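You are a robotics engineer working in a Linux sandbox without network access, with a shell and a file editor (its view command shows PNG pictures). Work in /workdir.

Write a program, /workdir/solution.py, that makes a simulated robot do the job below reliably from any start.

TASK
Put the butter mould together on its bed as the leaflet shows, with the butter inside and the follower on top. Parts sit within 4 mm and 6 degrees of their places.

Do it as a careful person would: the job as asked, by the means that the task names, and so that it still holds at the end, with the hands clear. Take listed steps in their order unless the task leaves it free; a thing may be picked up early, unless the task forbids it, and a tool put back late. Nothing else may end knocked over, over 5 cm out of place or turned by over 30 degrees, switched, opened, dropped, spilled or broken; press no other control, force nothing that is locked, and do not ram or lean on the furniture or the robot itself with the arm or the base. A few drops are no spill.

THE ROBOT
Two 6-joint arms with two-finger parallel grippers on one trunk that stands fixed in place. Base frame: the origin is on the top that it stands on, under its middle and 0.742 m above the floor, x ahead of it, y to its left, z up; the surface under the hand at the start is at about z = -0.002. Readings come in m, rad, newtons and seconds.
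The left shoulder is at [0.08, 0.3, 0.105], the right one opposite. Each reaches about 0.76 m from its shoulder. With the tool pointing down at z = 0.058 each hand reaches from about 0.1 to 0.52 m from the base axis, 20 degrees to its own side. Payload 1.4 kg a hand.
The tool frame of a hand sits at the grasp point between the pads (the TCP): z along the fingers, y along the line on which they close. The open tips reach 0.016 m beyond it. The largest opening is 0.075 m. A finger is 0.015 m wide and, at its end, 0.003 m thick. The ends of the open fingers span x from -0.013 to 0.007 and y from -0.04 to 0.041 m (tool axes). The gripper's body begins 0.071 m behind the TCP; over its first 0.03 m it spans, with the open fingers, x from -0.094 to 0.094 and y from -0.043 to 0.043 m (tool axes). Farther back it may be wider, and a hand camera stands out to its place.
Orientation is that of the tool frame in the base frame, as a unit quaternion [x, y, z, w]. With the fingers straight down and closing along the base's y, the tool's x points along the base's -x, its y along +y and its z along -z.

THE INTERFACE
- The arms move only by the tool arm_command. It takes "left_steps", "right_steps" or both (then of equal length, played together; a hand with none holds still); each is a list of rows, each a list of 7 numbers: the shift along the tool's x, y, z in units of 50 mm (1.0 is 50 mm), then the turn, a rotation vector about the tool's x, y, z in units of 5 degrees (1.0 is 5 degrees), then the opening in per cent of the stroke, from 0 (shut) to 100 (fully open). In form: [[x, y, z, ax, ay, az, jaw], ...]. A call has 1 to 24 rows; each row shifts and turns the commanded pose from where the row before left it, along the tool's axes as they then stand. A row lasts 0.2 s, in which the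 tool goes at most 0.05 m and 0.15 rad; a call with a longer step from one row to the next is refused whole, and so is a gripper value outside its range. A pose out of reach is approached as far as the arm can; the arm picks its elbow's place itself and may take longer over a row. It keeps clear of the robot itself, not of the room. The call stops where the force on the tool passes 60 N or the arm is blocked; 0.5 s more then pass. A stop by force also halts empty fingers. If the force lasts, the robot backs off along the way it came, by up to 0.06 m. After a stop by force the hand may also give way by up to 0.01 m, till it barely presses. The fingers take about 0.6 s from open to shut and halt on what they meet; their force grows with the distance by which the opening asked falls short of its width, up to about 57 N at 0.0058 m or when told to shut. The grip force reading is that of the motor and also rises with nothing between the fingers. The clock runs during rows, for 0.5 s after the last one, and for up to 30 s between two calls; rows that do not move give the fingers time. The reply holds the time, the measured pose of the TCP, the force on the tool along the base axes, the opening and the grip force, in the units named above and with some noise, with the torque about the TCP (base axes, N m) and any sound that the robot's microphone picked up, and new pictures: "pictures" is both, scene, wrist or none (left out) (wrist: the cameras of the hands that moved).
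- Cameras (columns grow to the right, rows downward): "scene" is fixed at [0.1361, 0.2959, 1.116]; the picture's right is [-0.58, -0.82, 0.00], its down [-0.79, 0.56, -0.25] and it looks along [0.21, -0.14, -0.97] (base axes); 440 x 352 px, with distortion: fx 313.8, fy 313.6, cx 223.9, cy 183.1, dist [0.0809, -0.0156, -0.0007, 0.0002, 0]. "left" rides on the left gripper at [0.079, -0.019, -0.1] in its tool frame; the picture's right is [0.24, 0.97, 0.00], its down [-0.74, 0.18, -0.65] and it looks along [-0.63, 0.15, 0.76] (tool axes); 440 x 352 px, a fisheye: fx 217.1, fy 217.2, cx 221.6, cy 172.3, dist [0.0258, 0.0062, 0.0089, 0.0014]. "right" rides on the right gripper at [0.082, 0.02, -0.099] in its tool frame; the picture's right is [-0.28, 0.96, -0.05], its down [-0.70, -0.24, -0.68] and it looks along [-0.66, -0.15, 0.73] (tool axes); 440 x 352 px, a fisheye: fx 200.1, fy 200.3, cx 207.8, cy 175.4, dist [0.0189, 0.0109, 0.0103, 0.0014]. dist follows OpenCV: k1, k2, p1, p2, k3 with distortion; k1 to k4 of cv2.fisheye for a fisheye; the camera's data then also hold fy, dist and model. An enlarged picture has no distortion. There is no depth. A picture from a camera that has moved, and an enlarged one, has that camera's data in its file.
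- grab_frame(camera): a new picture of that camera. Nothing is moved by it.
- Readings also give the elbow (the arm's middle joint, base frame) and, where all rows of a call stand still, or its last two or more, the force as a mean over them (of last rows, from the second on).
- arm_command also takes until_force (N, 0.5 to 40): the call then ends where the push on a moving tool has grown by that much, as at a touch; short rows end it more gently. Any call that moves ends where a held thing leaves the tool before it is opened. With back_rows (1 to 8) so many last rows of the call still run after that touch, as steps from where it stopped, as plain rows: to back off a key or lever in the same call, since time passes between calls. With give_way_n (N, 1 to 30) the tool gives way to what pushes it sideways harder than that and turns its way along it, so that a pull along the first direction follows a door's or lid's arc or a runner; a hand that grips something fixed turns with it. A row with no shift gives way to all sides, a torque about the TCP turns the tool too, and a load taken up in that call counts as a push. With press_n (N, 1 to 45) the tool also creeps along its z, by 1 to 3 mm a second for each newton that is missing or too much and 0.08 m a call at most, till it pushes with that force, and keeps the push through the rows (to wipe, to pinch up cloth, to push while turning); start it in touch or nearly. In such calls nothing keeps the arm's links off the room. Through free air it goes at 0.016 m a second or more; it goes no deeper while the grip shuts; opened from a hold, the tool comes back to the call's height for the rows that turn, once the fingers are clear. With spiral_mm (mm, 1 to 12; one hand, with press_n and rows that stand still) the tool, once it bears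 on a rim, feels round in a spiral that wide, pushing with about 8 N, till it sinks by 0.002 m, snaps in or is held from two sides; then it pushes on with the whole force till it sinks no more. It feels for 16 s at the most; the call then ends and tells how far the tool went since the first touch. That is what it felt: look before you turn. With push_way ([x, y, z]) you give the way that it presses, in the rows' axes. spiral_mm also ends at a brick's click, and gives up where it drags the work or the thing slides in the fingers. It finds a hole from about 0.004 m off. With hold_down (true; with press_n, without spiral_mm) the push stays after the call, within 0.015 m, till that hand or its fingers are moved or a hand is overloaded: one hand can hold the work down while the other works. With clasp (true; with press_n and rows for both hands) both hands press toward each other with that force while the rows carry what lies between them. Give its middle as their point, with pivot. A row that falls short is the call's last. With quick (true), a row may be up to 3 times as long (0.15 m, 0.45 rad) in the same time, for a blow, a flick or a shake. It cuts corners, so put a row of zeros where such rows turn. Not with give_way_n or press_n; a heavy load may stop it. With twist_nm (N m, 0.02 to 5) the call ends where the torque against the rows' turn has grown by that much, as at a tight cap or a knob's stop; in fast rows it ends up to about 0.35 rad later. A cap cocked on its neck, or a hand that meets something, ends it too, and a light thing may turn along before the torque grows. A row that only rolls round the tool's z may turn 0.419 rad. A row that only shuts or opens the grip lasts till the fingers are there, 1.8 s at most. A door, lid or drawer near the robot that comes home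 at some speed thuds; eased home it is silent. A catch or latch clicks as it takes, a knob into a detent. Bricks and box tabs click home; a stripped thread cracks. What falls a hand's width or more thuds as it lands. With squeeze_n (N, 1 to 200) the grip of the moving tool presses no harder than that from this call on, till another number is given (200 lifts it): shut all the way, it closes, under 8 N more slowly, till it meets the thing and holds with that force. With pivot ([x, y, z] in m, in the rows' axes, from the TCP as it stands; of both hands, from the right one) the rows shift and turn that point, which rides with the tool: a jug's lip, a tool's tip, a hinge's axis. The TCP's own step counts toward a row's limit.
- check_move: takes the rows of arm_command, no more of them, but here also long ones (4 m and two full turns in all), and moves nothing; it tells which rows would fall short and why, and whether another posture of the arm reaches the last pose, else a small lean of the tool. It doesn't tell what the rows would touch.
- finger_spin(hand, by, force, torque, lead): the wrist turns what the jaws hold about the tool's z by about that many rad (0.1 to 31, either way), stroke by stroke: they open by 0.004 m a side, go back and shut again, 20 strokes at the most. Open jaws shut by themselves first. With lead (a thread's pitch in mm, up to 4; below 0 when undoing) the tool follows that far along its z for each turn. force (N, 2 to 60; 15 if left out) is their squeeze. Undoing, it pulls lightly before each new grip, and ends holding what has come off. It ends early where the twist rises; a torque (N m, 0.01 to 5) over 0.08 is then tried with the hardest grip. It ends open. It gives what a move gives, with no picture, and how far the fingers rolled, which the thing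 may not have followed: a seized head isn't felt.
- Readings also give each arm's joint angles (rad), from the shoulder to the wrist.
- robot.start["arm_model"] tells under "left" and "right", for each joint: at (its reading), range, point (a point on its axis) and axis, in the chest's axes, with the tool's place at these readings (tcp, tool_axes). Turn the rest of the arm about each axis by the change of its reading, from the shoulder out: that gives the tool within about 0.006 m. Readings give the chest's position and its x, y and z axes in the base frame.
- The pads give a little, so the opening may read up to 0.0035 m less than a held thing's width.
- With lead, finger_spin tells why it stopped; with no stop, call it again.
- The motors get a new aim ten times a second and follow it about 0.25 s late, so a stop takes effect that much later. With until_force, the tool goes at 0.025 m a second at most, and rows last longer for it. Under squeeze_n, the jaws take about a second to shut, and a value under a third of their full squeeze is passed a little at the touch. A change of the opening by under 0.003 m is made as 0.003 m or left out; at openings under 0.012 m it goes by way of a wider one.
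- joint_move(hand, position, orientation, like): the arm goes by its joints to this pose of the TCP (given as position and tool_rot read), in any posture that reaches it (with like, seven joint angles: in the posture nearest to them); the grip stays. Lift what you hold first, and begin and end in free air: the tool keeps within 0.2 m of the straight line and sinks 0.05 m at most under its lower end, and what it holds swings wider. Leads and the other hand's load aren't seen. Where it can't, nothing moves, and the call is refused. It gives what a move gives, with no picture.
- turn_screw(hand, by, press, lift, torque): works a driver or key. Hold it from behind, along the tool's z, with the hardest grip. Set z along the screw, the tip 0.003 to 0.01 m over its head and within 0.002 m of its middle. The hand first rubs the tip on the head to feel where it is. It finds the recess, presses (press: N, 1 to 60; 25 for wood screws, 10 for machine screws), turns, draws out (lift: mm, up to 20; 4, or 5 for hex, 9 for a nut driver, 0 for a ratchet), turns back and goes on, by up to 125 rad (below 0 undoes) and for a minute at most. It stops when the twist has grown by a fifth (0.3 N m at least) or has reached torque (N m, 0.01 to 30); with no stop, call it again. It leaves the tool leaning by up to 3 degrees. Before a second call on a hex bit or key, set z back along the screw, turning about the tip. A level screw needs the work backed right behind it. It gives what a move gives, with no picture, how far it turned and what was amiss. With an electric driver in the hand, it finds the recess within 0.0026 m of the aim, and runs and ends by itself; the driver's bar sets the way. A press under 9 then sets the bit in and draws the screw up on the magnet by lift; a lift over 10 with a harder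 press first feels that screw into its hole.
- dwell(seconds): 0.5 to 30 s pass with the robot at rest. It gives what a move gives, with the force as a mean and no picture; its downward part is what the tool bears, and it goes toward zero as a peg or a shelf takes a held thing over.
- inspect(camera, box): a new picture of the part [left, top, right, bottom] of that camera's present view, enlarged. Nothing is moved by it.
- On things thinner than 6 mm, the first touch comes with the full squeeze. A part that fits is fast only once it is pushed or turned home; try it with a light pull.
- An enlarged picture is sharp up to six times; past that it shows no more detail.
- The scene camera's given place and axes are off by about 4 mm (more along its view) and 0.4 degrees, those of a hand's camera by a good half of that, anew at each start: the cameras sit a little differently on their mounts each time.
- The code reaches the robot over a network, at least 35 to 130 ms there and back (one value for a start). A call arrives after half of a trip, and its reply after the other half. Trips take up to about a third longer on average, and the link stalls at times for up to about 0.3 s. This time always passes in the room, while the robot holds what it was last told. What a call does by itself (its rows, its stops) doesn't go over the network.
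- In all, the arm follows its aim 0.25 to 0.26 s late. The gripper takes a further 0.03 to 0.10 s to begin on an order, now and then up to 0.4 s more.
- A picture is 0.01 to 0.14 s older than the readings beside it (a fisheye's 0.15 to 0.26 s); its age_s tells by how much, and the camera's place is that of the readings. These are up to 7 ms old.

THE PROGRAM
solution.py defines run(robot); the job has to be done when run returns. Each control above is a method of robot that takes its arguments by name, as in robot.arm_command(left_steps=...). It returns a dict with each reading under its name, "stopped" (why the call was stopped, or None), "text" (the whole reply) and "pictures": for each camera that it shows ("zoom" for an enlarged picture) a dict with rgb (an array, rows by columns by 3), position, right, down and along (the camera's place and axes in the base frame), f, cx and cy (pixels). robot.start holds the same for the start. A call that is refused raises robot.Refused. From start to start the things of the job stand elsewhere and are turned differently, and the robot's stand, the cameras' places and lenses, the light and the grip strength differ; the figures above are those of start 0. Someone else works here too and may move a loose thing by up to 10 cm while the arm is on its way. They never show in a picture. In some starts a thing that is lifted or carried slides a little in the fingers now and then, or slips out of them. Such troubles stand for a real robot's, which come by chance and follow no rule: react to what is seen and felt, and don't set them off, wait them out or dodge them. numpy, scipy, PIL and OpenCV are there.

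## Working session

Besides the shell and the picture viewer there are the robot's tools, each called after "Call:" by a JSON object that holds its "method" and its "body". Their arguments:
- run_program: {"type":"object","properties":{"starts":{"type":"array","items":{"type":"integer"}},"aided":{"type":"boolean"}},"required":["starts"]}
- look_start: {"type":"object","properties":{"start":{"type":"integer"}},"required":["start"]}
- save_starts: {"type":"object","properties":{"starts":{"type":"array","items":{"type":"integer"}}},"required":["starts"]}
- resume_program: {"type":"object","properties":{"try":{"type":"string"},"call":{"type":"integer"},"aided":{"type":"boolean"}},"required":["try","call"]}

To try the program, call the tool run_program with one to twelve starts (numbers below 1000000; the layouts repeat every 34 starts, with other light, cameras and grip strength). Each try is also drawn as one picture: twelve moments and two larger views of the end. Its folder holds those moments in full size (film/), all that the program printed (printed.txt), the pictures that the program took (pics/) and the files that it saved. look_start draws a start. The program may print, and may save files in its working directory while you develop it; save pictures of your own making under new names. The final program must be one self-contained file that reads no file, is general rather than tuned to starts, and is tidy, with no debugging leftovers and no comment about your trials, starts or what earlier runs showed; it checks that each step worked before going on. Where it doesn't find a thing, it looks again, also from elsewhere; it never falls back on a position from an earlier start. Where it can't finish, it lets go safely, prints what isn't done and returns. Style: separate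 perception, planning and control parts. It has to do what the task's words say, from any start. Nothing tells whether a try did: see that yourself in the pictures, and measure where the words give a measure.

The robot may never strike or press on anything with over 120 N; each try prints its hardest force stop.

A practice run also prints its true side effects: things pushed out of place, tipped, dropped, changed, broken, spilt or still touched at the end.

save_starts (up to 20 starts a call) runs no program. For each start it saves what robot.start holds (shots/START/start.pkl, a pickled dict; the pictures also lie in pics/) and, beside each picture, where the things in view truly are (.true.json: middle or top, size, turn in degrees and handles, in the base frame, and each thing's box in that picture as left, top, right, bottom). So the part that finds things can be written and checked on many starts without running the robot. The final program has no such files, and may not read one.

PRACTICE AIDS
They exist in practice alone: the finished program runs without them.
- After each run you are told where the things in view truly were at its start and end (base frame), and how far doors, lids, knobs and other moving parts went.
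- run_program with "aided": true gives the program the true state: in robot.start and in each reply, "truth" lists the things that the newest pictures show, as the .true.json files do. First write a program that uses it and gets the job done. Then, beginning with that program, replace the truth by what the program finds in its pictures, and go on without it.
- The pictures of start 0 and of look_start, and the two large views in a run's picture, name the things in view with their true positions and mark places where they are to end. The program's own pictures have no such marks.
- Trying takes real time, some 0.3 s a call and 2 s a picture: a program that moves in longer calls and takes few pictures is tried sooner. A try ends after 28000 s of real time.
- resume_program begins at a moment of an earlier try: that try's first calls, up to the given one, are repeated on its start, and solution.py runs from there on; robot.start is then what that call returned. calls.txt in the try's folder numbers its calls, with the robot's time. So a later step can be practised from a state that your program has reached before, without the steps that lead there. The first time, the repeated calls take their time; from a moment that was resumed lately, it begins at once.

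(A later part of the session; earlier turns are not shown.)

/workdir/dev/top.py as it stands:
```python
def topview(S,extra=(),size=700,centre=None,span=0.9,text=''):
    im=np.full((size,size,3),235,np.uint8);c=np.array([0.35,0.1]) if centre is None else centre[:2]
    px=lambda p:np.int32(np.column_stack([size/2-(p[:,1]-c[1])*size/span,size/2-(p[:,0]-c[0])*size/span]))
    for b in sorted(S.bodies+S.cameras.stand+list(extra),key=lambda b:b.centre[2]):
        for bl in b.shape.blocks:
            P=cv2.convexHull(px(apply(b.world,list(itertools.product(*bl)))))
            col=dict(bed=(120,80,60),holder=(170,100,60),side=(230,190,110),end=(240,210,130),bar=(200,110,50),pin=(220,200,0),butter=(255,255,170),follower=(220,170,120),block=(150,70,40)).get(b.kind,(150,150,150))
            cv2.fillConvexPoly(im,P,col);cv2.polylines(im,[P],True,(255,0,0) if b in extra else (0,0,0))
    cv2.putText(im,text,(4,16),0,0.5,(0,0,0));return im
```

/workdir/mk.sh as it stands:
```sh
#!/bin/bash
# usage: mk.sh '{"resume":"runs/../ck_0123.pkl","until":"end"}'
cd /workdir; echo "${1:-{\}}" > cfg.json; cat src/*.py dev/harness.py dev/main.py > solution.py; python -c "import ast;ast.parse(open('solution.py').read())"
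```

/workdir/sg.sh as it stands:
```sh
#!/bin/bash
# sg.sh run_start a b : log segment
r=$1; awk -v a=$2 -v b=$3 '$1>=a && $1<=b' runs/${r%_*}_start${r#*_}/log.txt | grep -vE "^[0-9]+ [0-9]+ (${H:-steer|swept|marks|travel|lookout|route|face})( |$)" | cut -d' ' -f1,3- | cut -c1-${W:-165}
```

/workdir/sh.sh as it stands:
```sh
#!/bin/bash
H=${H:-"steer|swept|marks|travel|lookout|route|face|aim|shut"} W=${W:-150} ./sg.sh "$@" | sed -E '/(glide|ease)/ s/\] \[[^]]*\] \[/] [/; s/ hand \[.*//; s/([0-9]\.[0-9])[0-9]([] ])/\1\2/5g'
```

```bash
cd /workdir && cat dev/harness.py | head -120; cat dev/main.py; cat lg.sh; cat dev/stuck.py; cat dev/lib.py; ls runs/030_start353 | head -50
```

```text
# ---------------- dev harness ----------------
import glob, pickle, time, os, json, io, traceback, zlib
np.set_printoptions(precision=2,suppress=True,linewidth=200)
_KITS={}
class _P(pickle.Pickler):
    def persistent_id(s,o):
        if isinstance(o,type) and globals().get(o.__name__) is o and o.__name__ not in('Rotation','ConvexHull'): return ('cls',o.__name__)
        if isinstance(o,Rec): return ('robot',)
        if s.kit is not None:
            if o is s.kit: return ('kit',float(o.scale))
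            if isinstance(o,Shape):
                for k,v in s.kit.shapes.items():
                    if v is o: return ('shape',float(s.kit.scale),k)
    def reducer_override(s,o):
        if isinstance(o,Picture):
            d={k:v for k,v in o.__dict__.items() if k not in('smooth','ground')}
            return (_PicMaker,(),d)
        return NotImplemented
class _PicMaker:
    def __setstate__(s,d):
        s.__dict__.update(d);s.smooth=cv2.GaussianBlur(s.rgb.astype(np.uint16)<<8,(0,0),0.7);s.__class__=Picture
class _U(pickle.Unpickler):
    def persistent_load(s,p):
        if p[0]=='cls': return globals()[p[1]]
        if p[0]=='robot': return REC
        if p[1] not in _KITS: _KITS[p[1]]=Kit(p[1])
        return _KITS[p[1]] if p[0]=='kit' else _KITS[p[1]].shapes[p[2]]
def save(path,o,kit=None):
    b=io.BytesIO();p=_P(b);p.kit=kit;p.dump(o);open(path,'wb').write(zlib.compress(b.getvalue(),1))
Limb.setbacks=[];Scene.facings={};Kinematics.offsets=np.zeros(6);Shape.hue=Hue(WHITE)
def restore(path):
    o=_U(io.BytesIO(zlib.decompress(open(path,'rb').read()))).load();S=o[0] if isinstance(o,tuple) else getattr(o,'scene',None)
    if isinstance(S,Scene):
        for a,b in zip(S.cameras.stand,robot_stand()): a.shape=b.shape
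    return o
class Rec:
    def __init__(s,robot,n=0):
        s.r=robot;s.start=robot.start;s.Refused=robot.Refused;s.n=n;s.t=robot.start.get('time',0);s.t0=time.time();s.log=open('log.txt','w',buffering=1);s.truths=[(0,robot.start.get('truth'))];s.k=0;s.wait=0
    def __getattr__(s,name):
        f=getattr(s.r,name)
        def call(**k):
            t=time.time();r=f(**k);s.n+=1;s.wait+=time.time()-t;s.t=r.get('time',s.t);s.last=r
            if r.get('truth'): s.truths.append((s.n,r['truth']))
            if r.get('stopped'): debug('STOPPED',r['stopped'])
            if name=='arm_command' and any(w in r['text'] for w in ('short','reach','clear')): debug('TEXT',*[l for l in r['text'].split('\n') if any(w in l for w in ('short','reach','clear'))])
            for key in r:
                if 'sound' in key and r[key]: debug('SOUND',r[key])
            return r
        return call
REC=None;VERB=[];QUIET={'ev','seek','leaf','top'}
def fmt(x):
    if isinstance(x,(float,np.floating)): return '%.2f'%x
    if isinstance(x,np.ndarray) and x.shape==(4,4): return '<%s>'%' '.join('%.1f'%v for v in [*x[:3,3]/MM,*rotvec(x)/DEG])
    if isinstance(x,(np.ndarray,tuple,list)): return '['+' '.join(fmt(v) for v in x)+']'
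    return str(x)
def md(t): return np.asarray(t)/np.array([MM]*3+[DEG]*3)
def debug(tag,*a):
    if REC is None:
        if tag in VERB or 'all' in VERB: print(tag,*map(fmt,a))
    elif tag not in QUIET: print(REC.n,'%.0f'%(time.time()-REC.t0),tag,*map(fmt,a),file=REC.log)
def debug_save(tag,o,kit):
    if REC is not None: save('%s_%04d.pkl'%(tag,REC.n),o,kit)
def _cal_state(s,d):
    s.__dict__.update(d)
    if 'lessons' in d: return
    s.lessons={};k=0
    for i,((q,lin,*_),rows) in enumerate(zip(d['seen'],d['rows'])):
        v=d['values'][k:k+len(rows)];k+=len(rows);read=s.kin.forward(q);J=s.kin.jacobian(q)
        unitp=J*np.array([0,1,1.5,4,4,4])*2*DEG*(read[2,:3]@J[:3]);load=(lin[:,12:18]*unitp).sum()/(unitp**2).sum()
        u,R=s.features(read,load)
        if len(rows): s.lessons[i]=np.column_stack([R[:len(rows),:6],rows@R[:,6:],v-rows@u])
    s.digest()
Calibration.__setstate__=_cal_state
def report(job):
    S=job.scene;o=[]
    for p in S.bodies:
        seat,out=job.mould.entered(p)
        if seat is not None: a,g=job.mould.offset(p,seat);o.append('%s %.1f/%.1f'%(p.kind[:3],norm(a)/MM,g/DEG))
    debug('END',S.bed.local,S.kit.scale,*o)
def run(robot):
    global REC
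    cfg=json.load(open('/workdir/cfg.json'))
    REC=robot=Rec(robot)
    try:
        if cfg.get('resume'):
            job=restore(glob.glob('/workdir/'+cfg['resume'])[0]);REC.n=int(cfg['resume'][-8:-4])
        else:
            job=Job(robot)
            if not cfg.get("nosurvey"): job.hands.survey()
        if cfg.get('hook'): exec(open('/workdir/dev/'+cfg['hook']).read(),dict(globals(),job=job,cfg=cfg))
        for _ in range(cfg.get('steps',job.MOST_STEPS)):
            debug_save('ck',job,job.scene.kit)
            if cfg.get('until')=='survey' and not (job.scene.missing() and job.looks>0): break
            if cfg.get('until','survey')!='survey' and cfg['until'] not in job.mould.undone(): break
            if REC.n>cfg.get('cap',2200): debug('FAIL','cap');break
            if not job.attempt(): break
    except Exception as e:
        debug('FAIL',traceback.format_exc());print(REC.n,repr(e))
    json.dump(REC.truths,open('truth.json','w'))
    job.finish()
    if job.scene.bed: report(job)
    debug('TIME','real %.0f wait %.0f sim %.0f'%(time.time()-REC.t0,REC.wait,REC.t))
#!/bin/bash
# lg.sh run_start : key events
for r in "$@"; do echo "== $r"; grep -E "^[0-9]+ [0-9]+ (survey|explored|TROUBLE|LOST|STOPPED|SOUND|SHOVE|CLEAR|PUSH|FAIL|END|TIME${X:+|$X})" runs/${r%_*}_start${r#*_}/log.txt | cut -c1-${W:-170}; done
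# stuck.py RUN n kind : why no route from a checkpoint
exec(open('/workdir/dev/lib.py').read());exec(open('/workdir/dev/top.py').read())
job=saved(sys.argv[1],sys.argv[2],'ck');S=job.scene;k=sys.argv[3]
for p in job.waiting(k):
    src=job.mould.way_out(p);goals=job.mould.ways_in(p);print(fmt(p.world),len(goals),job.mould.entered(p)[1],'over',job.planner.overturned(p))
    for need in (0,1):
        R=Router(S,p,grips(S.kit,k,S.cameras.limbs['left'].figure,need));f=lambda c:'%d/%s'%(np.isfinite(c).sum(),fmt(c.min((1,2))))
        G=np.array([R.costs(g.track,True).min((1,2))+R.obstruction(g)+g.cost for g in goals]);G0=np.array([R.costs(g.track,False).min((1,2))+g.cost for g in goals])
        print(need,'src',f(R.costs(src,False)),f(R.costs(src,True)),'goals',fmt(G0),fmt(G))
    rs=rest_spots(S,p,S.kit.rests(k)[0],np.random.default_rng(0));print('rests',len(rs))
im=topview(S);px=lambda p:(int(350-(p[1]-0.1)*700/.9),int(350-(p[0]-.35)*700/.9))
for c in S.cells[S.bare>.6]: cv2.circle(im,px(c),1,(0,200,0),-1)
for r in rs: cv2.circle(im,px(r.track[-1,:3,3]),2,(0,0,255),-1)
cv2.imwrite('/tmp/a.png',im[...,::-1])
import sys,glob,pickle,json,time,os
sys.path.insert(0,'/workdir')
for f in sorted(glob.glob('/workdir/src/*.py'))+['/workdir/dev/harness.py']: exec(compile(open(f).read(),f,'exec'))
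from mont import mont
VERB+=os.environ.get('V','').split()
def draw(pic,bodies,others=(),k=2,gain=1.3,text=None):
    o=Outline(pic,bodies,others,2.0)
    im=cv2.resize(np.clip(pic.rgb*gain,0,255).astype(np.uint8),None,fx=k,fy=k,interpolation=cv2.INTER_CUBIC)
    cols=[(0,255,0),(0,255,255),(255,0,255),(255,255,255),(80,140,255),(255,0,0)]
    for p,i in zip(o.pixels,o.owner):
        x,y=np.rint((p+0.5)*k-0.5).astype(int); im[y,x]=cols[i%6]
        if k>1: im[y,x+1]=cols[i%6]
    if text: cv2.putText(im,text,(4,16),0,0.5,(255,255,0),1)
    return im
def saved(run,n,tag='look'): return restore(min(glob.glob('/workdir/runs/%s_start%s/%s_*'%(*run.split('_'),tag)),key=lambda f:abs(int(f[-8:-4])-int(n))))
def crop(p,b,others,k=3,size=420,text=None):
    im=np.pad(draw(p,[b],others,k),((size,size),(size,size),(0,0)));u=np.clip(np.int32(p.project(b.centre)*k),0,p.size*k)+size//2;im=im[u[1]:u[1]+size,u[0]:u[0]+size].copy()
    if text: cv2.putText(im,text,(4,16),0,0.5,(255,255,0),1)
    return im
calls.txt
ck_0043.pkl
ck_0075.pkl
ck_0140.pkl
ck_0190.pkl
ck_0248.pkl
ck_0321.pkl
ck_0389.pkl
ck_0455.pkl
ck_0486.pkl
ck_0525.pkl
ck_0548.pkl
ck_0608.pkl
ck_0635.pkl
ck_0643.pkl
ck_0652.pkl
ck_0681.pkl
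ck_0711.pkl
ck_0739.pkl
ck_0748.pkl
ck_0757.pkl
ck_0766.pkl
ck_0775.pkl
film
film.png
log.txt
look_0082.pkl
look_0088.pkl
look_0097.pkl
look_0102.pkl
look_0110.pkl
look_0134.pkl
look_0140.pkl
look_0146.pkl
look_0151.pkl
look_0162.pkl
look_0169.pkl
look_0176.pkl
look_0184.pkl
look_0190.pkl
look_0197.pkl
look_0202.pkl
look_0209.pkl
look_0215.pkl
look_0220.pkl
look_0242.pkl
look_0248.pkl
look_0257.pkl
look_0262.pkl
look_0274.pkl
```

```bash
cd /workdir && ./lg.sh 030_353 | tail -60 | cut -c1-220
```

```text
== 030_353
43 199 survey [pin] 1.04
75 255 explored []
478 904 TROUBLE no free way for the left arm
525 992 PUSH bar 17.44 left 0.50
625 1310 TROUBLE the right hand is held up
635 1359 TROUBLE the hands cannot get at what comes next
643 1419 TROUBLE the hands cannot get at what comes next
670 1566 TROUBLE the right hand is held up
700 1657 TROUBLE the right hand is held up
728 1766 TROUBLE a pose was out of reach
739 1806 TROUBLE the hands cannot get at what comes next
748 1859 TROUBLE the hands cannot get at what comes next
757 1912 TROUBLE the hands cannot get at what comes next
766 1965 TROUBLE the hands cannot get at what comes next
775 1996 SHOVE pin inf 15.45 right <112.0 225.5 5.4 -66.2 -69.0 -93.9> <103.8 183.8 5.4 -100.3 -45.1 -124.6>
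798 2025 TROUBLE the pin is not where it was
809 2034 LOST pin <106.3 184.6 5.8 -100.2 -45.2 -124.7>
809 2034 FAIL Traceback (most recent call last):
816 2045 END <370.0 219.6 19.1 -0.0 -0.0 -125.7> 1.04 sid 0.4/0.1 sid 0.6/0.2 end 0.3/0.0 end 0.0/0.0 bar 0.9/2.2 bar 0.9/0.9 pin 0.3/0.0
816 2045 TIME real 2045 wait 1180 sim 1131
```

View /workdir/runs/030_start353/film.png

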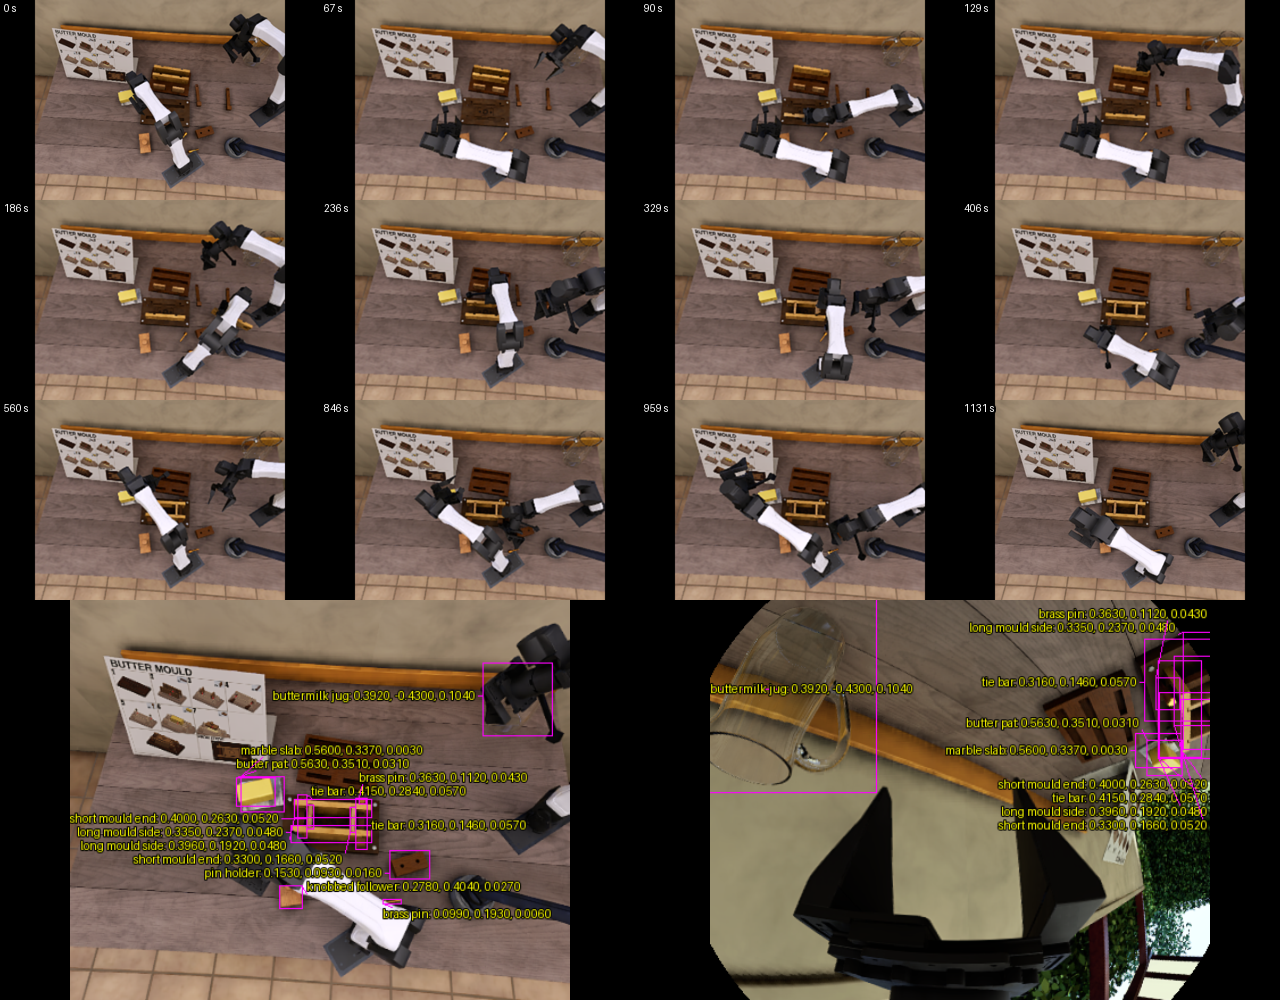

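```bash
cd /workdir && ./sh.sh 030_353 605 645 | cut -c1-200; cat src/c_kit.py | sed -n 1,221p
```

```text
608 look pin  4 0.54 477 0.48 0.89 all 0.57 body [1.4 1.0 0.3 0.0 0.1 0.0]
608 released pin [[[-0.21 1.72 0.31] 0.19]]
608 LEG pin right 16.08 <4.8 8.4 -27.6 81.3 47.0 -96.9> <113.4 223.9 7.0 -68.6 -70.3 -93.4> <306.0 -84.0 6.6 68.1 88.7 126.4>
615 look pin  2 0.55 128 0.62 1.00 all 0.58 body [-0.6 -0.0 1.0 -3.5 1.2 -0.2]
617 glide [-0.07 1.72 0.95 0.27 0.0 0.1] [0.6 1.9 0.3]
619 look pin  2 0.53 103 0.50 0.75 all 0.59 body [0.0 -0.1 -0.0 0.0 0.4 -0.0]
620 glide [0.10 0.18 0.51 0.05 -0.0 -0.2] [1.0 1.7 -0.2]
625 glide [-5.04 3.83 -6.99 0.22 -0.3 0.2] [4.1 -6.4 7.9]
625 TROUBLE the right hand is held up
630 glide [0.20 1.37 1.09 0.31 0.2 -0.1] [-0.2 0.2 -0.4]
635 look pin  2 0.57 113 0.00 0.00 all 0.60 body [-0.5 -0.2 0.2 0.1 -0.1 -0.0]
635 TROUBLE the hands cannot get at what comes next
643 look pin  2 0.56 112 0.00 0.00 all 0.59 body [-0.3 -0.1 0.1 -0.1 -0.0 -0.0]
643 TROUBLE the hands cannot get at what comes next


class Kit:
    """The mould's parts at one scale, and where they belong on the bed and in the holder.

    The bed's frame has its origin in the middle of the mould's floor, x along the grooves and
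    y toward the pin holes. A part's origin is in the middle of its underside; a bar's lies under
    its head, with x toward the tip, and a pin's in its head, with z away from the tip.
    """

    MASSES = dict(side=0.14, end=0.03, bar=0.03, pin=0.05, butter=0.22, follower=0.08, block=0.08)

    def __init__(self, scale):
        self.scale, self.mm = scale, scale * MM
        spacings = dict(bed=2, holder=3, side=1.5, end=1.5, bar=1, pin=0.7, butter=2, follower=1.5, block=2)
        self.shapes = {kind: getattr(self, kind)(Shape(scale, spacing)) for kind, spacing in spacings.items()}

    def at(self, x=0.0, y=0.0, z=0.0, degrees=0.0):
        return shift(x * self.mm, y * self.mm, z * self.mm) @ turn(z=degrees * DEG)

    def body(self, kind, local=None, parent=None):
        return Body(kind, self.shapes[kind], local, parent)

    @staticmethod
    def bed(shape):
        plate = [about(0, 269.6), (-75, 80), (-22, 0)]
        shape.box(plate, WALNUT, [[about(0, 211.6), about(y, 17.2), (-8, 1)] for y in (-37, 37)])
        bolts = list(itertools.product((-122, 122), (-60, 65)))
        for x, y in bolts:
            shape.solid([(x + 5.6 * np.sin(a), y + 5.6 * np.cos(a), z)
                         for a in np.arange(6) * np.pi / 3 for z in (0, 4)], WHITE)
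        for x in (-82, 82):
            shape.hole(x, 55, 0, 5.25)
        return shape.finish(plate, *[[about(x, 12), about(y, 12), (0, 4)] for x, y in bolts])

    @staticmethod
    def holder(shape):
        plate = [about(0, 236), about(0, 156), (0, 18)]
        shape.box(plate, TEAK)
        return shape.finish(plate)

    @staticmethod
    def side(shape):
        board = [about(0, 210), about(0, 16), (0, 66)]
        mortises = [[about(x, 19.8), (-9, 9), (29.6, 44)] for x in (-82, 82)]
        dados = [[about(x, 13.4), (2, 9), (-1, 67)] for x in (-58, 58)]
        shape.box(board, MAPLE, mortises + dados)
        return shape.finish(board)

    @staticmethod
    def end(shape):
        board = [about(0, 68.4), about(0, 12), (0, 58)]
        shape.rounded_box(board, 1.3, MAPLE)
        return shape.finish(board)

    @staticmethod
    def bar(shape):
        head, shaft = [about(0, 24), about(0, 26), (0, 24)], [(12, 121), about(0, 17.9), (0, 12)]
        shape.rounded_box(head, 2.0, TEAK)
        shape.solid(list(itertools.product(*shaft)) + list(itertools.product([127], about(0, 12.4), (2.4, 9.6))), TEAK)
        shape.hole(113, 0, 12, 4.1)
        return shape.finish(head, [(12, 127), about(0, 18), (0, 12)])

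    @staticmethod
    def pin(shape):
        shape.turned([(-8, 9), (6, 9), (8, 7)], BRASS, rings=[0, 1, 2])
        shape.turned([(-52, 2), (-46, 3.5), (-8, 3.5)], BRASS, rings=[0])
        return shape.finish([about(0, 17), about(0, 17), (-8, 8)], [about(0, 7), about(0, 7), (-52, -8)])

    @staticmethod
    def butter(shape):
        pat = [about(0, 98), about(0, 53), (0, 46)]
        shape.rounded_box(pat, 5.0, BUTTER)
        return shape.finish(pat)

    @staticmethod
    def follower(shape):
        plate = [about(0, 100.8), about(0, 55.8), (0, 18)]
        shape.rounded_box(plate, 2.0, BEECH)
        shape.turned([(18, 10.5), (41, 10.5)], BEECH)
        shape.turned([(41, 13), (43, 15), (51, 15), (53, 13)], BEECH, rings=[1, 2])
        return shape.finish(plate, [about(0, 28), about(0, 28), (18, 53)])

    @staticmethod
    def block(shape):
        block = [about(0, 90), about(0, 44), about(0, 32)]
        shape.box(block, TEAK)
        return shape.finish(block)

    def in_holder(self):
        return [("side", self.at(0, 6, 5)), ("side", self.at(0, 56, 5)),
                ("end", self.at(-55, -56, 5)), ("end", self.at(55, -56, 5))]

    def seats(self):
        """Where the parts belong on the bed, in the leaflet's order."""
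        return dict(side=[self.at(0, -37, -8), self.at(0, 37, -8, 180)],
                    end=[self.at(x, 0, 0, 90) for x in (-58, 58)],
                    bar=[self.at(x, -57.5, 21.6, 90) for x in (-82, 82)],
                    pin=[self.at(x, 55.3, 41.6) for x in (-82, 82)],
                    butter=[self.at()], follower=[self.at(z=46)])

    def flips(self, kind):
        """The four half turns, none included, that leave a part's bounding box as it is."""
        middle = shift(*self.shapes[kind].centre)
        return middle @ np.array([turn(*np.pi * axis) for axis in np.eye(4, 3)[::-1]]) @ inverse(middle)

    def symmetries(self, kind):
        if kind == "pin":
            return np.array([turn(z=k * np.pi / 12) for k in range(24)])
        return self.flips(kind)[:dict(side=1, bar=1, block=1, follower=2).get(kind, 4)]

    def lying(self, kind, x=0.0, y=0.0):
        """A thing turned by so many degrees about its x axis and then the y axis, resting on a level top."""
        turned, shape = turn(y=y * DEG) @ turn(x=x * DEG), self.shapes[kind]
        return shift(*-apply(turned, shape.centre)[:2], -apply(turned, shape.corners)[:, 2].min()) @ turned

    def rests(self, kind, fallen=False):
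        """The ways in which a thing is laid out, the usual one first, and those in which it may land."""
        laid = dict(pin=[(0, -82.5), (180, 0), (0, -110), (0, -62)], block=[(0, 0), (90, 0), (0, 90)]).get(kind, [(0, 0)])
        landed = dict(side=[(90, 0), (-90, 0)], end=[(90, 0), (0, 90)], bar=[(90, 2), (-90, 2), (180, 6)],
                      butter=[(90, 0), (0, 90)], follower=[(90, 0), (111, 0), (180, 0)]).get(kind, [])
        return [self.lying(kind, *degrees) for degrees in laid + landed * fallen]


def leaflet(scale, foot):
    """A card that leans back, toward the y of its foot's pose, with the room for its prop behind it."""
    shape = Shape(scale, 6)
    shape.box([about(0, 420), (0, 2), (0, 306)], WHITE)
    return Body("leaflet", shape.finish([about(0, 424), (0, 110), (0, 308)]), foot @ turn(x=-30 * DEG))


def robot_shape(*boxes, guards=()):
    """Guards are boxes that hide nothing from a camera, but that hands and parts have to keep out of."""
    shape = Shape()
    for spans in boxes:
        shape.box(spans, ROBOT, edges=False)
    return shape.finish(*boxes, *guards)


class Figure:
    """The bulk of one arm: solids that hide things from a camera, and balls that keep it off them."""

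    FINGER = np.array([(16, -3, 7, 3), (-15, -29, 10, 7.5), (-37, -49, 12, 17), (-48, -66, 13, 22),
                       (-54, -90, 13, 24), (-71, -92, 13, 24)], float)     # z, least x, most x, thickness
    FINGER_EDGES = np.array([[(-1.4, -0.05, 15.8), (-5, -0.3, 13), (-16.1, -0.35, 0), (-33.9, 0.8, -20), (-48.9, 1.8, -37)],
                             [(6.2, 0.3, 15.9), (8.5, 2.0, 12), (7.7, 4.55, 0), (8.3, 7.1, -15), (8.1, 13.8, -30)]])
    PALM = robot_shape([(-100, 12), (-45, 45), (-92, -62)], [(-75, -13), (-31, 31), (-200, -92)])
    LINKS = [robot_shape([(-33, 33), (-38, 38), (-35, 295)]),
             robot_shape([(-92, -28), (-32, 32), (0, 280)], [(-92, 38), (-48, 48), (-38, 75)]),
             robot_shape([(-92, 36), (-38, 38), (-112, 35)])]
    CAMERA = robot_shape([(-16, 16), (-16, 16), (-20, 14)])

    def __init__(self, hand, mount):
        self.kin, self.mount = Kinematics(hand), mount
        self.fingers = {sign: self.finger(sign) for sign in (-1, 1)}
        self.gloves = {sign: self.glove(sign) for sign in (-1, 1)}
        self.stalk = Shape()
        ends = np.array([(-20, 0, -120), mount[:3, 3] / MM - (0, 0, 5)])
        self.stalk.solid([end + (0, y, z) for end in ends for y in (-7, 7) for z in (-7, 7)], ROBOT, False)
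        self.stalk.finish()

    @classmethod
    def finger(cls, sign):
        """The part of a finger by whose outline its own camera finds its place."""
        shape, edges = Shape(1.0, 1.0), cls.FINGER_EDGES * (1, sign, 1)
        shape.line(*edges[:, 0])
        for i in range(edges.shape[1] - 1):
            inner, outer = edges[:, i:i + 2]
            shape.solid([*inner, *outer, *(outer * (1, 0.1, 1))], ROBOT, False)
            shape.line(*inner)
            shape.line(*outer)
        return shape.finish()

    @classmethod
    def glove(cls, sign):
        shape = Shape()
        for upper, lower in zip(cls.FINGER, cls.FINGER[1:]):
            shape.solid([(x, sign * y, z + 0.5) for z, x0, x1, thick in (upper, lower)
                         for x in (x0 - 1, x1) for y in (-0.4, thick + 0.5)], ROBOT, False)
        return shape.finish()

    def link_poses(self, q):
        q = np.asarray(q, float)
        points = self.kin.chain(q)[0]
        out = np.zeros(q.shape[:-1] + (3, 4, 4))
        out[..., :3, :3] = axis_turns(2, q[..., :1]) @ axis_turns(1, np.cumsum(q[..., 1:4], -1))
        out[..., :3, 3], out[..., 3, 3] = points[..., [0, 1, 3], :], 1
        return out

    def hand_balls(self, opening):
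        """Centres (tool frame) and radii of balls that cover the hand, with some room to spare."""
        balls = []
        for z in (14.5, 10, 4, -4, -14, -26, -38, -50, -62):
            x0, x1, thick = (np.interp(-z, -self.FINGER[:, 0], self.FINGER[:, i]) for i in (1, 2, 3))
            r = thick / 2
            for x in np.linspace(x0 + r, x1 - r, int((x1 - x0) / max(thick, 9)) + 1):
                balls += [(x, sign * (opening / MM / 2 + r), z, r + (15 - z) * 0.07) for sign in (-1, 1)]
        balls += [(x, y, -80, 22) for x in (-84, -44, -4) for y in (-29, 0, 29)]
        balls += [(-50, 0, -112, 45), (-44, 0, -140, 40), (-44, 0, -170, 45)]
        camera = self.mount[:3, 3] / MM
        balls += [(*camera, 25), (*(0.65 * camera + (-7, 0, -45)), 14), (*(0.35 * camera + (-13, 0, -80)), 14)]
        return np.array(balls) * MM

    def arm_balls(self, q):
        """Centres (world) and radii of balls that cover upper arm, forearm and wrist."""
        local = np.array([(0, 0, 70, 45), (0, 0, 135, 42), (0, 0, 200, 42), (1, 0, 0, 58), (1, -55, 40, 55),
                          (1, -60, 110, 42), (1, -60, 175, 42), (2, 0, -74, 50), (2, -55, -55, 48), (2, -60, 0, 50)])
        poses = self.link_poses(q)[..., local[:, 0], :3, :]
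        centres = poses[..., 3] + (poses[..., 0] * local[:, 1:2] + poses[..., 2] * local[:, 2:3]) * MM
        return centres, local[:, 3] * MM


def robot_stand():
    """The arms' feet and the mast between them."""
    foot = robot_shape([(-44, 44), (-107, 107), (-20, -3)], *[[(-x, x), (-y, y), (0, 75)] for x, y in ((37, 20), (30, 30), (20, 37))],
                       *[[(-x, x + 12), (-y, y), (72, 138)] for x, y in ((40, 28), (30, 40), (18, 48))],
                       guards=[[(-36, 36), (-100, 100), (-10, 53)]])
    mast = robot_shape(*[[(-x, x), (-y, y), (-10, 70)] for x, y in ((50, 18), (38, 38), (18, 50))], [(-40, 28), (-28, 28), (0, 130)])
    pole = robot_shape([(-22, 22), (-22, 22), (0, 750)])
    return [Body("robot", foot, shift(*Kinematics(hand).foot)) for hand in HANDS] + [
        Body("robot", mast), Body("robot", pole, shift(z=0.08) @ turn(y=-16 * DEG))]
```

```bash
cd /workdir && ./mk.sh '{"cap":2000}'
```

```text
(no output)
```

Call:
{"method": "run_program", "body": {"starts": [365,343,366,342,344,345,346,347,348], "aided": true}}

```text
start 365: the program ran to its end; ended at 871 s after 790 calls; force stops 0; side effects: none; picture: runs/046_start365/film.png
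truly, at the start (base frame, m): long mould side middle [0.456, 0.035, 0.035], turned -116.0 degrees; short mould end middle [0.426, 0.108, 0.031], turned 64.0 degrees; tie bar middle [0.283, -0.215, 0.01], turned 168.0 degrees; brass pin middle [0.265, -0.014, 0.005], turned 18.0 degrees; long mould side middle [0.499, 0.015, 0.035], turned -116.0 degrees; short mould end middle [0.38, 0.013, 0.031], turned 62.0 degrees; tie bar middle [0.182, -0.117, 0.01], turned 98.0 degrees; brass pin middle [0.108, 0.068, 0.005], turned -114.0 degrees; butter pat middle [0.499, 0.297, 0.028], turned -18.0 degrees; knobbed follower middle [0.247, 0.438, 0.024], turned 114.0 degrees; marble slab middle [0.452, 0.282, 0.002], turned -121.0 degrees; buttermilk jug middle [0.343, -0.508, 0.103], turned 119.0 degrees; board holder middle [0.451, 0.038, 0.007], turned -116.0 degrees; butter mould leaflet middle [0.778, 0.26, 0.128], turned -115.0 degrees; pin holder middle [0.165, 0.009, 0.014], turned -152.0 degrees
truly, at the end (base frame, m): long mould side middle [0.245, 0.178, 0.043], turned -123.0 degrees; short mould end middle [0.245, 0.112, 0.047], turned 147.0 degrees; tie bar middle [0.232, 0.093, 0.052], turned -123.0 degrees; brass pin middle [0.277, 0.065, 0.039], turned -153.0 degrees; long mould side middle [0.304, 0.14, 0.043], turned 57.0 degrees; short mould end middle [0.305, 0.205, 0.047], turned 147.0 degrees; tie bar middle [0.316, 0.225, 0.052], turned -122.0 degrees; brass pin middle [0.361, 0.196, 0.039], turned 70.0 degrees; knobbed follower middle [0.275, 0.159, 0.089], turned 57.0 degrees; buttermilk jug middle [0.343, -0.508, 0.103], turned 119.0 degrees; marble slab middle [0.452, 0.282, 0.002], turned -121.0 degrees; pin holder middle [0.165, 0.009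, 0.014], turned -152.0 degrees; board holder middle [0.451, 0.037, 0.007], turned -116.0 degrees
The mould is put together.

start 343: the program ran to its end; ended at 893 s after 850 calls; force stops 0; side effects: none; picture: runs/046_start343/film.png
truly, at the start (base frame, m): long mould side middle [0.465, 0.093, 0.032], turned -98.0 degrees; short mould end middle [0.409, 0.159, 0.028], turned -98.0 degrees; tie bar middle [0.395, -0.252, 0.005], turned -83.0 degrees; brass pin middle [0.397, -0.158, -0.001], turned 79.0 degrees; long mould side middle [0.518, 0.086, 0.032], turned -98.0 degrees; short mould end middle [0.393, 0.044, 0.028], turned 82.0 degrees; tie bar middle [0.422, -0.079, 0.005], turned 75.0 degrees; brass pin middle [0.249, -0.069, -0.001], turned 73.0 degrees; butter pat middle [0.448, 0.305, 0.024], turned -100.0 degrees; knobbed follower middle [0.308, 0.368, 0.02], turned -72.0 degrees; marble slab middle [0.427, 0.369, -0.004], turned -100.0 degrees; buttermilk jug middle [0.542, -0.431, 0.097], turned 55.0 degrees; board holder middle [0.459, 0.094, 0.002], turned -98.0 degrees; butter mould leaflet middle [0.722, 0.387, 0.123], turned -99.0 degrees; pin holder middle [0.123, -0.028, 0.015], turned -104.0 degrees
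truly, at the end (base frame, m): long mould side middle [0.245, 0.141, 0.042], turned -105.0 degrees; short mould end middle [0.298, 0.19, 0.046], turned -14.0 degrees; tie bar middle [0.261, 0.047, 0.051], turned -104.0 degrees; brass pin middle [0.362, 0.199, 0.037], turned 26.0 degrees; long mould side middle [0.32, 0.122, 0.042], turned 76.0 degrees; short mould end middle [0.267, 0.072, 0.046], turned 166.0 degrees; tie bar middle [0.304, 0.214, 0.051], turned -104.0 degrees; brass pin middle [0.318, 0.033, 0.037], turned 116.0 degrees; knobbed follower middle [0.283, 0.131, 0.092], turned -105.0 degrees; marble slab middle [0.427, 0.369, -0.004], turned -100.0 degrees; buttermilk jug middle [0.542, -0.431, 0.097], turned 55.0 degrees; pin holder middle [0.123, -0.028, 0.015], turned -104.0 degrees
The mould is put together.

start 366: the program ran to its end; ended at 989 s after 933 calls; force stops 0; side effects: none; picture: runs/046_start366/film.png
truly, at the start (base frame, m): long mould side middle [0.477, 0.156, 0.04], turned -121.0 degrees; short mould end middle [0.452, 0.239, 0.035], turned 58.0 degrees; tie bar middle [0.266, 0.053, 0.012], turned 44.0 degrees; brass pin middle [0.154, 0.336, 0.007], turned -85.0 degrees; long mould side middle [0.522, 0.128, 0.04], turned -122.0 degrees; short mould end middle [0.391, 0.14, 0.035], turned 58.0 degrees; tie bar middle [0.2, -0.08, 0.012], turned 146.0 degrees; brass pin middle [0.042, 0.128, 0.007], turned -95.0 degrees; butter pat middle [0.565, 0.35, 0.03], turned 67.0 degrees; knobbed follower middle [0.313, 0.481, 0.027], turned 166.0 degrees; buttermilk jug middle [0.257, -0.461, 0.105], turned 120.0 degrees; pin holder middle [0.135, 0.14, 0.016], turned -90.0 degrees; board holder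 middle [0.472, 0.159, 0.009], turned -122.0 degrees; marble slab middle [0.589, 0.415, 0.004], turned -175.0 degrees
truly, at the end (base frame, m): long mould side middle [0.283, 0.284, 0.049], turned -128.0 degrees; short mould end middle [0.351, 0.308, 0.053], turned -39.0 degrees; tie bar middle [0.185, 0.275, 0.036], turned -145.0 degrees; brass pin middle [0.182, 0.394, 0.007], turned 23.0 degrees; long mould side middle [0.344, 0.236, 0.049], turned 52.0 degrees; short mould end middle [0.276, 0.211, 0.053], turned -39.0 degrees; tie bar middle [0.364, 0.33, 0.059], turned -128.0 degrees; brass pin middle [0.042, 0.128, 0.007], turned -95.0 degrees; butter pat middle [0.565, 0.35, 0.03], turned 67.0 degrees; knobbed follower middle [0.313, 0.481, 0.027], turned 166.0 degrees; buttermilk jug middle [0.257, -0.461, 0.105], turned 120.0 degrees; marble slab middle [0.589, 0.415, 0.004], turned -175.0 degrees; board holder middle [0.472, 0.159, 0.009], turned -122.0 degrees; pin holder middle [0.135, 0.14, 0.016], turned -90.0 degrees
918 Trouble('the bar does not come out')
Not in place: bar, pin, butter, follower.

start 342: the program ran to its end; ended at 896 s after 814 calls; force stops 0; side effects: none; picture: runs/046_start342/film.png
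truly, at the start (base frame, m): long mould side middle [0.378, -0.191, 0.037], turned 174.0 degrees; short mould end middle [0.444, -0.131, 0.033], turned 171.0 degrees; tie bar middle [0.403, 0.258, 0.009], turned -137.0 degrees; brass pin middle [0.255, 0.202, 0.004], turned 169.0 degrees; long mould side middle [0.372, -0.244, 0.037], turned 174.0 degrees; short mould end middle [0.327, -0.118, 0.033], turned 172.0 degrees; tie bar middle [0.148, -0.039, 0.009], turned 179.0 degrees; brass pin middle [0.1, 0.003, 0.004], turned -3.0 degrees; butter pat middle [0.679, -0.047, 0.025], turned -175.0 degrees; knobbed follower middle [0.642, 0.185, 0.025], turned -9.0 degrees; board holder middle [0.379, -0.184, 0.006], turned 174.0 degrees; pin holder middle [0.209, 0.082, 0.02], turned 155.0 degrees; marble slab middle [0.696, 0.046, 0.0], turned 144.0 degrees; butter mould leaflet middle [0.821, -0.248, 0.127], turned -176.0 degrees
truly, at the end (base frame, m): long mould side middle [0.419, 0.091, 0.046], turned -177.0 degrees; short mould end middle [0.359, 0.048, 0.051], turned -87.0 degrees; tie bar middle [0.509, 0.058, 0.056], turned -176.0 degrees; brass pin middle [0.513, -0.002, 0.041], turned 106.0 degrees; long mould side middle [0.424, 0.013, 0.046], turned 3.0 degrees; short mould end middle [0.483, 0.056, 0.051], turned 93.0 degrees; tie bar middle [0.333, 0.048, 0.056], turned -177.0 degrees; brass pin middle [0.337, -0.012, 0.041], turned -67.0 degrees; butter pat middle [0.42, 0.052, 0.044], turned -179.0 degrees; knobbed follower middle [0.421, 0.053, 0.097], turned 3.0 degrees; board holder middle [0.379, -0.184, 0.006], turned 174.0 degrees; pin holder middle [0.209, 0.082, 0.02], turned 155.0 degrees
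The mould is put together.

start 344: the program ran to its end; ended at 884 s after 803 calls; force stops 0; side effects: none; picture: runs/046_start344/film.png
truly, at the start (base frame, m): long mould side middle [0.474, 0.049, 0.034], turned -144.0 degrees; short mould end middle [0.482, 0.13, 0.03], turned 36.0 degrees; tie bar middle [0.284, 0.015, 0.009], turned 55.0 degrees; brass pin middle [0.184, 0.068, 0.004], turned 147.0 degrees; long mould side middle [0.503, 0.01, 0.034], turned -144.0 degrees; short mould end middle [0.394, 0.066, 0.03], turned 36.0 degrees; tie bar middle [0.295, -0.157, 0.009], turned -130.0 degrees; brass pin middle [0.133, 0.168, 0.004], turned 149.0 degrees; butter pat middle [0.35, 0.378, 0.019], turned -166.0 degrees; knobbed follower middle [0.502, 0.45, 0.023], turned -154.0 degrees; marble slab middle [0.563, 0.333, 0.001], turned -79.0 degrees; board holder middle [0.471, 0.054, 0.006], turned -144.0 degrees; buttermilk jug middle [0.192, -0.477, 0.102], turned 106.0 degrees; pin holder middle [0.128, 0.09, 0.013], turned -138.0 degrees
truly, at the end (base frame, m): long mould side middle [0.31, 0.223, 0.043], turned -138.0 degrees; short mould end middle [0.292, 0.158, 0.047], turned -48.0 degrees; tie bar middle [0.394, 0.25, 0.052], turned -137.0 degrees; brass pin middle [0.312, 0.102, 0.038], turned 138.0 degrees; long mould side middle [0.359, 0.169, 0.043], turned 42.0 degrees; short mould end middle [0.377, 0.234, 0.047], turned -47.0 degrees; tie bar middle [0.275, 0.142, 0.052], turned -137.0 degrees; brass pin middle [0.431, 0.21, 0.038], turned 42.0 degrees; knobbed follower middle [0.334, 0.196, 0.09], turned -138.0 degrees; buttermilk jug middle [0.192, -0.477, 0.102], turned 106.0 degrees; marble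 slab middle [0.563, 0.333, 0.001], turned -79.0 degrees; board holder middle [0.47, 0.054, 0.006], turned -144.0 degrees
The mould is put together.

start 345: the program ran to its end; ended at 1929 s after 1746 calls; force stops 0; side effects: none; picture: runs/046_start345/film.png
truly, at the start (base frame, m): long mould side middle [0.5, -0.03, 0.03], turned -84.0 degrees; short mould end middle [0.431, 0.019, 0.025], turned 96.0 degrees; tie bar middle [0.477, -0.229, 0.003], turned 50.0 degrees; brass pin middle [0.162, -0.123, -0.002], turned -119.0 degrees; long mould side middle [0.551, -0.025, 0.03], turned -84.0 degrees; short mould end middle [0.443, -0.092, 0.025], turned 96.0 degrees; tie bar middle [0.406, -0.312, 0.003], turned -106.0 degrees; brass pin middle [0.191, -0.314, -0.002], turned 164.0 degrees; butter pat middle [0.233, 0.228, 0.014], turned -22.0 degrees; knobbed follower middle [0.14, 0.022, 0.018], turned 79.0 degrees; marble slab middle [0.387, 0.192, -0.005], turned -70.0 degrees; butter mould leaflet middle [0.633, 0.335, 0.113], turned -93.0 degrees; pin holder middle [0.151, -0.174, 0.007], turned -66.0 degrees; board holder middle [0.494, -0.03, 0.0], turned -84.0 degrees; buttermilk jug middle [0.707, -0.498, 0.096], turned 117.0 degrees
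truly, at the end (base frame, m): long mould side middle [0.254, -0.039, 0.039], turned -87.0 degrees; short mould end middle [0.295, -0.097, 0.043], turned 3.0 degrees; tie bar middle [0.288, 0.046, 0.048], turned -87.0 degrees; brass pin middle [0.352, -0.118, 0.034], turned 11.0 degrees; long mould side middle [0.329, -0.036, 0.039], turned 93.0 degrees; short mould end middle [0.29, 0.022, 0.043], turned 2.0 degrees; tie bar middle [0.295, -0.121, 0.048], turned -87.0 degrees; brass pin middle [0.344, 0.049, 0.034], turned 17.0 degrees; butter pat middle [0.294, -0.04, 0.037], turned 93.0 degrees; knobbed follower middle [0.292, -0.038, 0.087], turned 92.0 degrees; pin holder middle [0.151, -0.176, 0.007], turned -66.0 degrees; marble slab middle [0.387, 0.192, -0.005], turned -70.0 degrees; board holder middle [0.494, -0.029, 0.0], turned -84.0 degrees; butter mould leaflet middle [0.633, 0.335, 0.113], turned -93.0 degrees
The mould is put together.

start 346: the program ran to its end; ended at 952 s after 867 calls; force stops 0; side effects: none; picture: runs/046_start346/film.png
truly, at the start (base frame, m): long mould side middle [0.528, -0.018, 0.035], turned -138.0 degrees; short mould end middle [0.528, 0.059, 0.031], turned 44.0 degrees; tie bar middle [0.32, -0.062, 0.011], turned -121.0 degrees; brass pin middle [0.428, 0.318, 0.006], turned -93.0 degrees; long mould side middle [0.559, -0.053, 0.035], turned -138.0 degrees; short mould end middle [0.451, -0.009, 0.031], turned 42.0 degrees; tie bar middle [0.22, 0.255, 0.011], turned 134.0 degrees; brass pin middle [0.113, 0.121, 0.006], turned 57.0 degrees; butter pat middle [0.58, 0.253, 0.027], turned 151.0 degrees; knobbed follower middle [0.345, 0.435, 0.024], turned -77.0 degrees; marble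 slab middle [0.537, 0.308, 0.004], turned -112.0 degrees; buttermilk jug middle [0.376, -0.496, 0.105], turned 65.0 degrees; board holder middle [0.524, -0.014, 0.008], turned -138.0 degrees; pin holder middle [0.055, 0.11, 0.015], turned -114.0 degrees; butter mould leaflet middle [0.811, 0.267, 0.136], turned -128.0 degrees
truly, at the end (base frame, m): long mould side middle [0.299, 0.167, 0.044], turned -126.0 degrees; short mould end middle [0.295, 0.103, 0.047], turned 144.0 degrees; tie bar middle [0.369, 0.21, 0.052], turned -127.0 degrees; brass pin middle [0.411, 0.178, 0.039], turned -5.0 degrees; long mould side middle [0.354, 0.127, 0.044], turned 54.0 degrees; short mould end middle [0.358, 0.191, 0.047], turned -36.0 degrees; tie bar middle [0.282, 0.085, 0.052], turned -125.0 degrees; brass pin middle [0.325, 0.055, 0.039], turned -167.0 degrees; knobbed follower middle [0.326, 0.146, 0.088], turned -126.0 degrees; buttermilk jug middle [0.376, -0.496, 0.105], turned 65.0 degrees; marble slab middle [0.536, 0.308, 0.004], turned -112.0 degrees; board holder middle [0.524, -0.014, 0.008], turned -138.0 degrees
The mould is put together.

start 347: the program ran to its end; ended at 1026 s after 985 calls; force stops 0; side effects: none; picture: runs/046_start347/film.png
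truly, at the start (base frame, m): long mould side middle [0.511, -0.026, 0.031], turned -91.0 degrees; short mould end middle [0.453, 0.027, 0.027], turned 89.0 degrees; tie bar middle [0.154, 0.003, 0.006], turned 121.0 degrees; brass pin middle [0.511, -0.213, 0.002], turned -176.0 degrees; long mould side middle [0.558, -0.027, 0.031], turned -91.0 degrees; short mould end middle [0.451, -0.076, 0.027], turned 89.0 degrees; tie bar middle [0.406, -0.323, 0.006], turned -80.0 degrees; brass pin middle [0.343, -0.209, 0.002], turned -113.0 degrees; butter pat middle [0.365, 0.295, 0.021], turned 123.0 degrees; knobbed follower middle [0.181, 0.225, 0.02], turned -136.0 degrees; marble slab middle [0.34, 0.186, -0.001], turned -151.0 degrees; butter mould leaflet middle [0.634, 0.324, 0.133], turned -93.0 degrees; pin holder middle [0.196, -0.21, 0.01], turned -98.0 degrees; board holder middle [0.505, -0.026, 0.003], turned -91.0 degrees; buttermilk jug middle [0.673, -0.546, 0.1], turned 147.0 degrees
truly, at the end (base frame, m): long mould side middle [0.267, -0.027, 0.039], turned -90.0 degrees; short mould end middle [0.302, -0.081, 0.043], turned -180.0 degrees; tie bar middle [0.301, 0.05, 0.048], turned -89.0 degrees; brass pin middle [0.355, -0.104, 0.035], turned 86.0 degrees; long mould side middle [0.336, -0.027, 0.039], turned 90.0 degrees; short mould end middle [0.301, 0.028, 0.043], turned 1.0 degrees; tie bar middle [0.302, -0.105, 0.048], turned -90.0 degrees; brass pin middle [0.354, 0.05, 0.035], turned 122.0 degrees; knobbed follower middle [0.302, -0.028, 0.084], turned 91.0 degrees; pin holder middle [0.196, -0.21, 0.01], turned -98.0 degrees; marble slab middle [0.34, 0.185, -0.001], turned -151.0 degrees; board holder middle [0.505, -0.026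, 0.003], turned -91.0 degrees; butter mould leaflet middle [0.634, 0.324, 0.133], turned -93.0 degrees
The mould is put together.

start 348: the program ran to its end; ended at 1000 s after 854 calls; force stops 0; side effects: none; picture: runs/046_start348/film.png
truly, at the start (base frame, m): long mould side middle [0.451, -0.008, 0.03], turned -116.0 degrees; short mould end middle [0.421, 0.063, 0.026], turned 64.0 degrees; tie bar middle [0.108, -0.121, 0.005], turned 154.0 degrees; brass pin middle [0.375, 0.067, 0.0], turned -17.0 degrees; long mould side middle [0.493, -0.029, 0.03], turned -116.0 degrees; short mould end middle [0.376, -0.029, 0.026], turned -113.0 degrees; tie bar middle [0.331, -0.176, 0.005], turned 41.0 degrees; butter pat middle [0.475, 0.321, 0.024], turned -93.0 degrees; knobbed follower middle [0.245, 0.387, 0.019], turned 132.0 degrees; marble slab middle [0.472, 0.293, -0.002], turned -128.0 degrees; buttermilk jug middle [0.292, -0.525, 0.099], turned 74.0 degrees; board holder middle [0.446, -0.006, 0.002], turned -116.0 degrees; butter mould leaflet middle [0.755, 0.341, 0.127], turned -126.0 degrees; pin holder middle [0.107, 0.064, 0.009], turned -149.0 degrees
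truly, at the end (base frame, m): long mould side middle [0.244, 0.18, 0.038], turned -127.0 degrees; short mould end middle [0.304, 0.203, 0.042], turned 144.0 degrees; tie bar middle [0.318, 0.221, 0.046], turned -126.0 degrees; brass pin middle [0.36, 0.191, 0.033], turned 153.0 degrees; long mould side middle [0.3, 0.139, 0.038], turned 53.0 degrees; short mould end middle [0.239, 0.116, 0.042], turned -37.0 degrees; tie bar middle [0.226, 0.098, 0.046], turned -127.0 degrees; brass pin middle [0.268, 0.066, 0.033], turned -54.0 degrees; knobbed follower middle [0.272, 0.16, 0.082], turned 53.0 degrees; buttermilk jug middle [0.292, -0.525, 0.099], turned 74.0 degrees; marble slab middle [0.472, 0.293, -0.002], turned -128.0 degrees; board holder middle [0.446, -0.006, 0.002], turned -116.0 degrees
The mould is put together.
```

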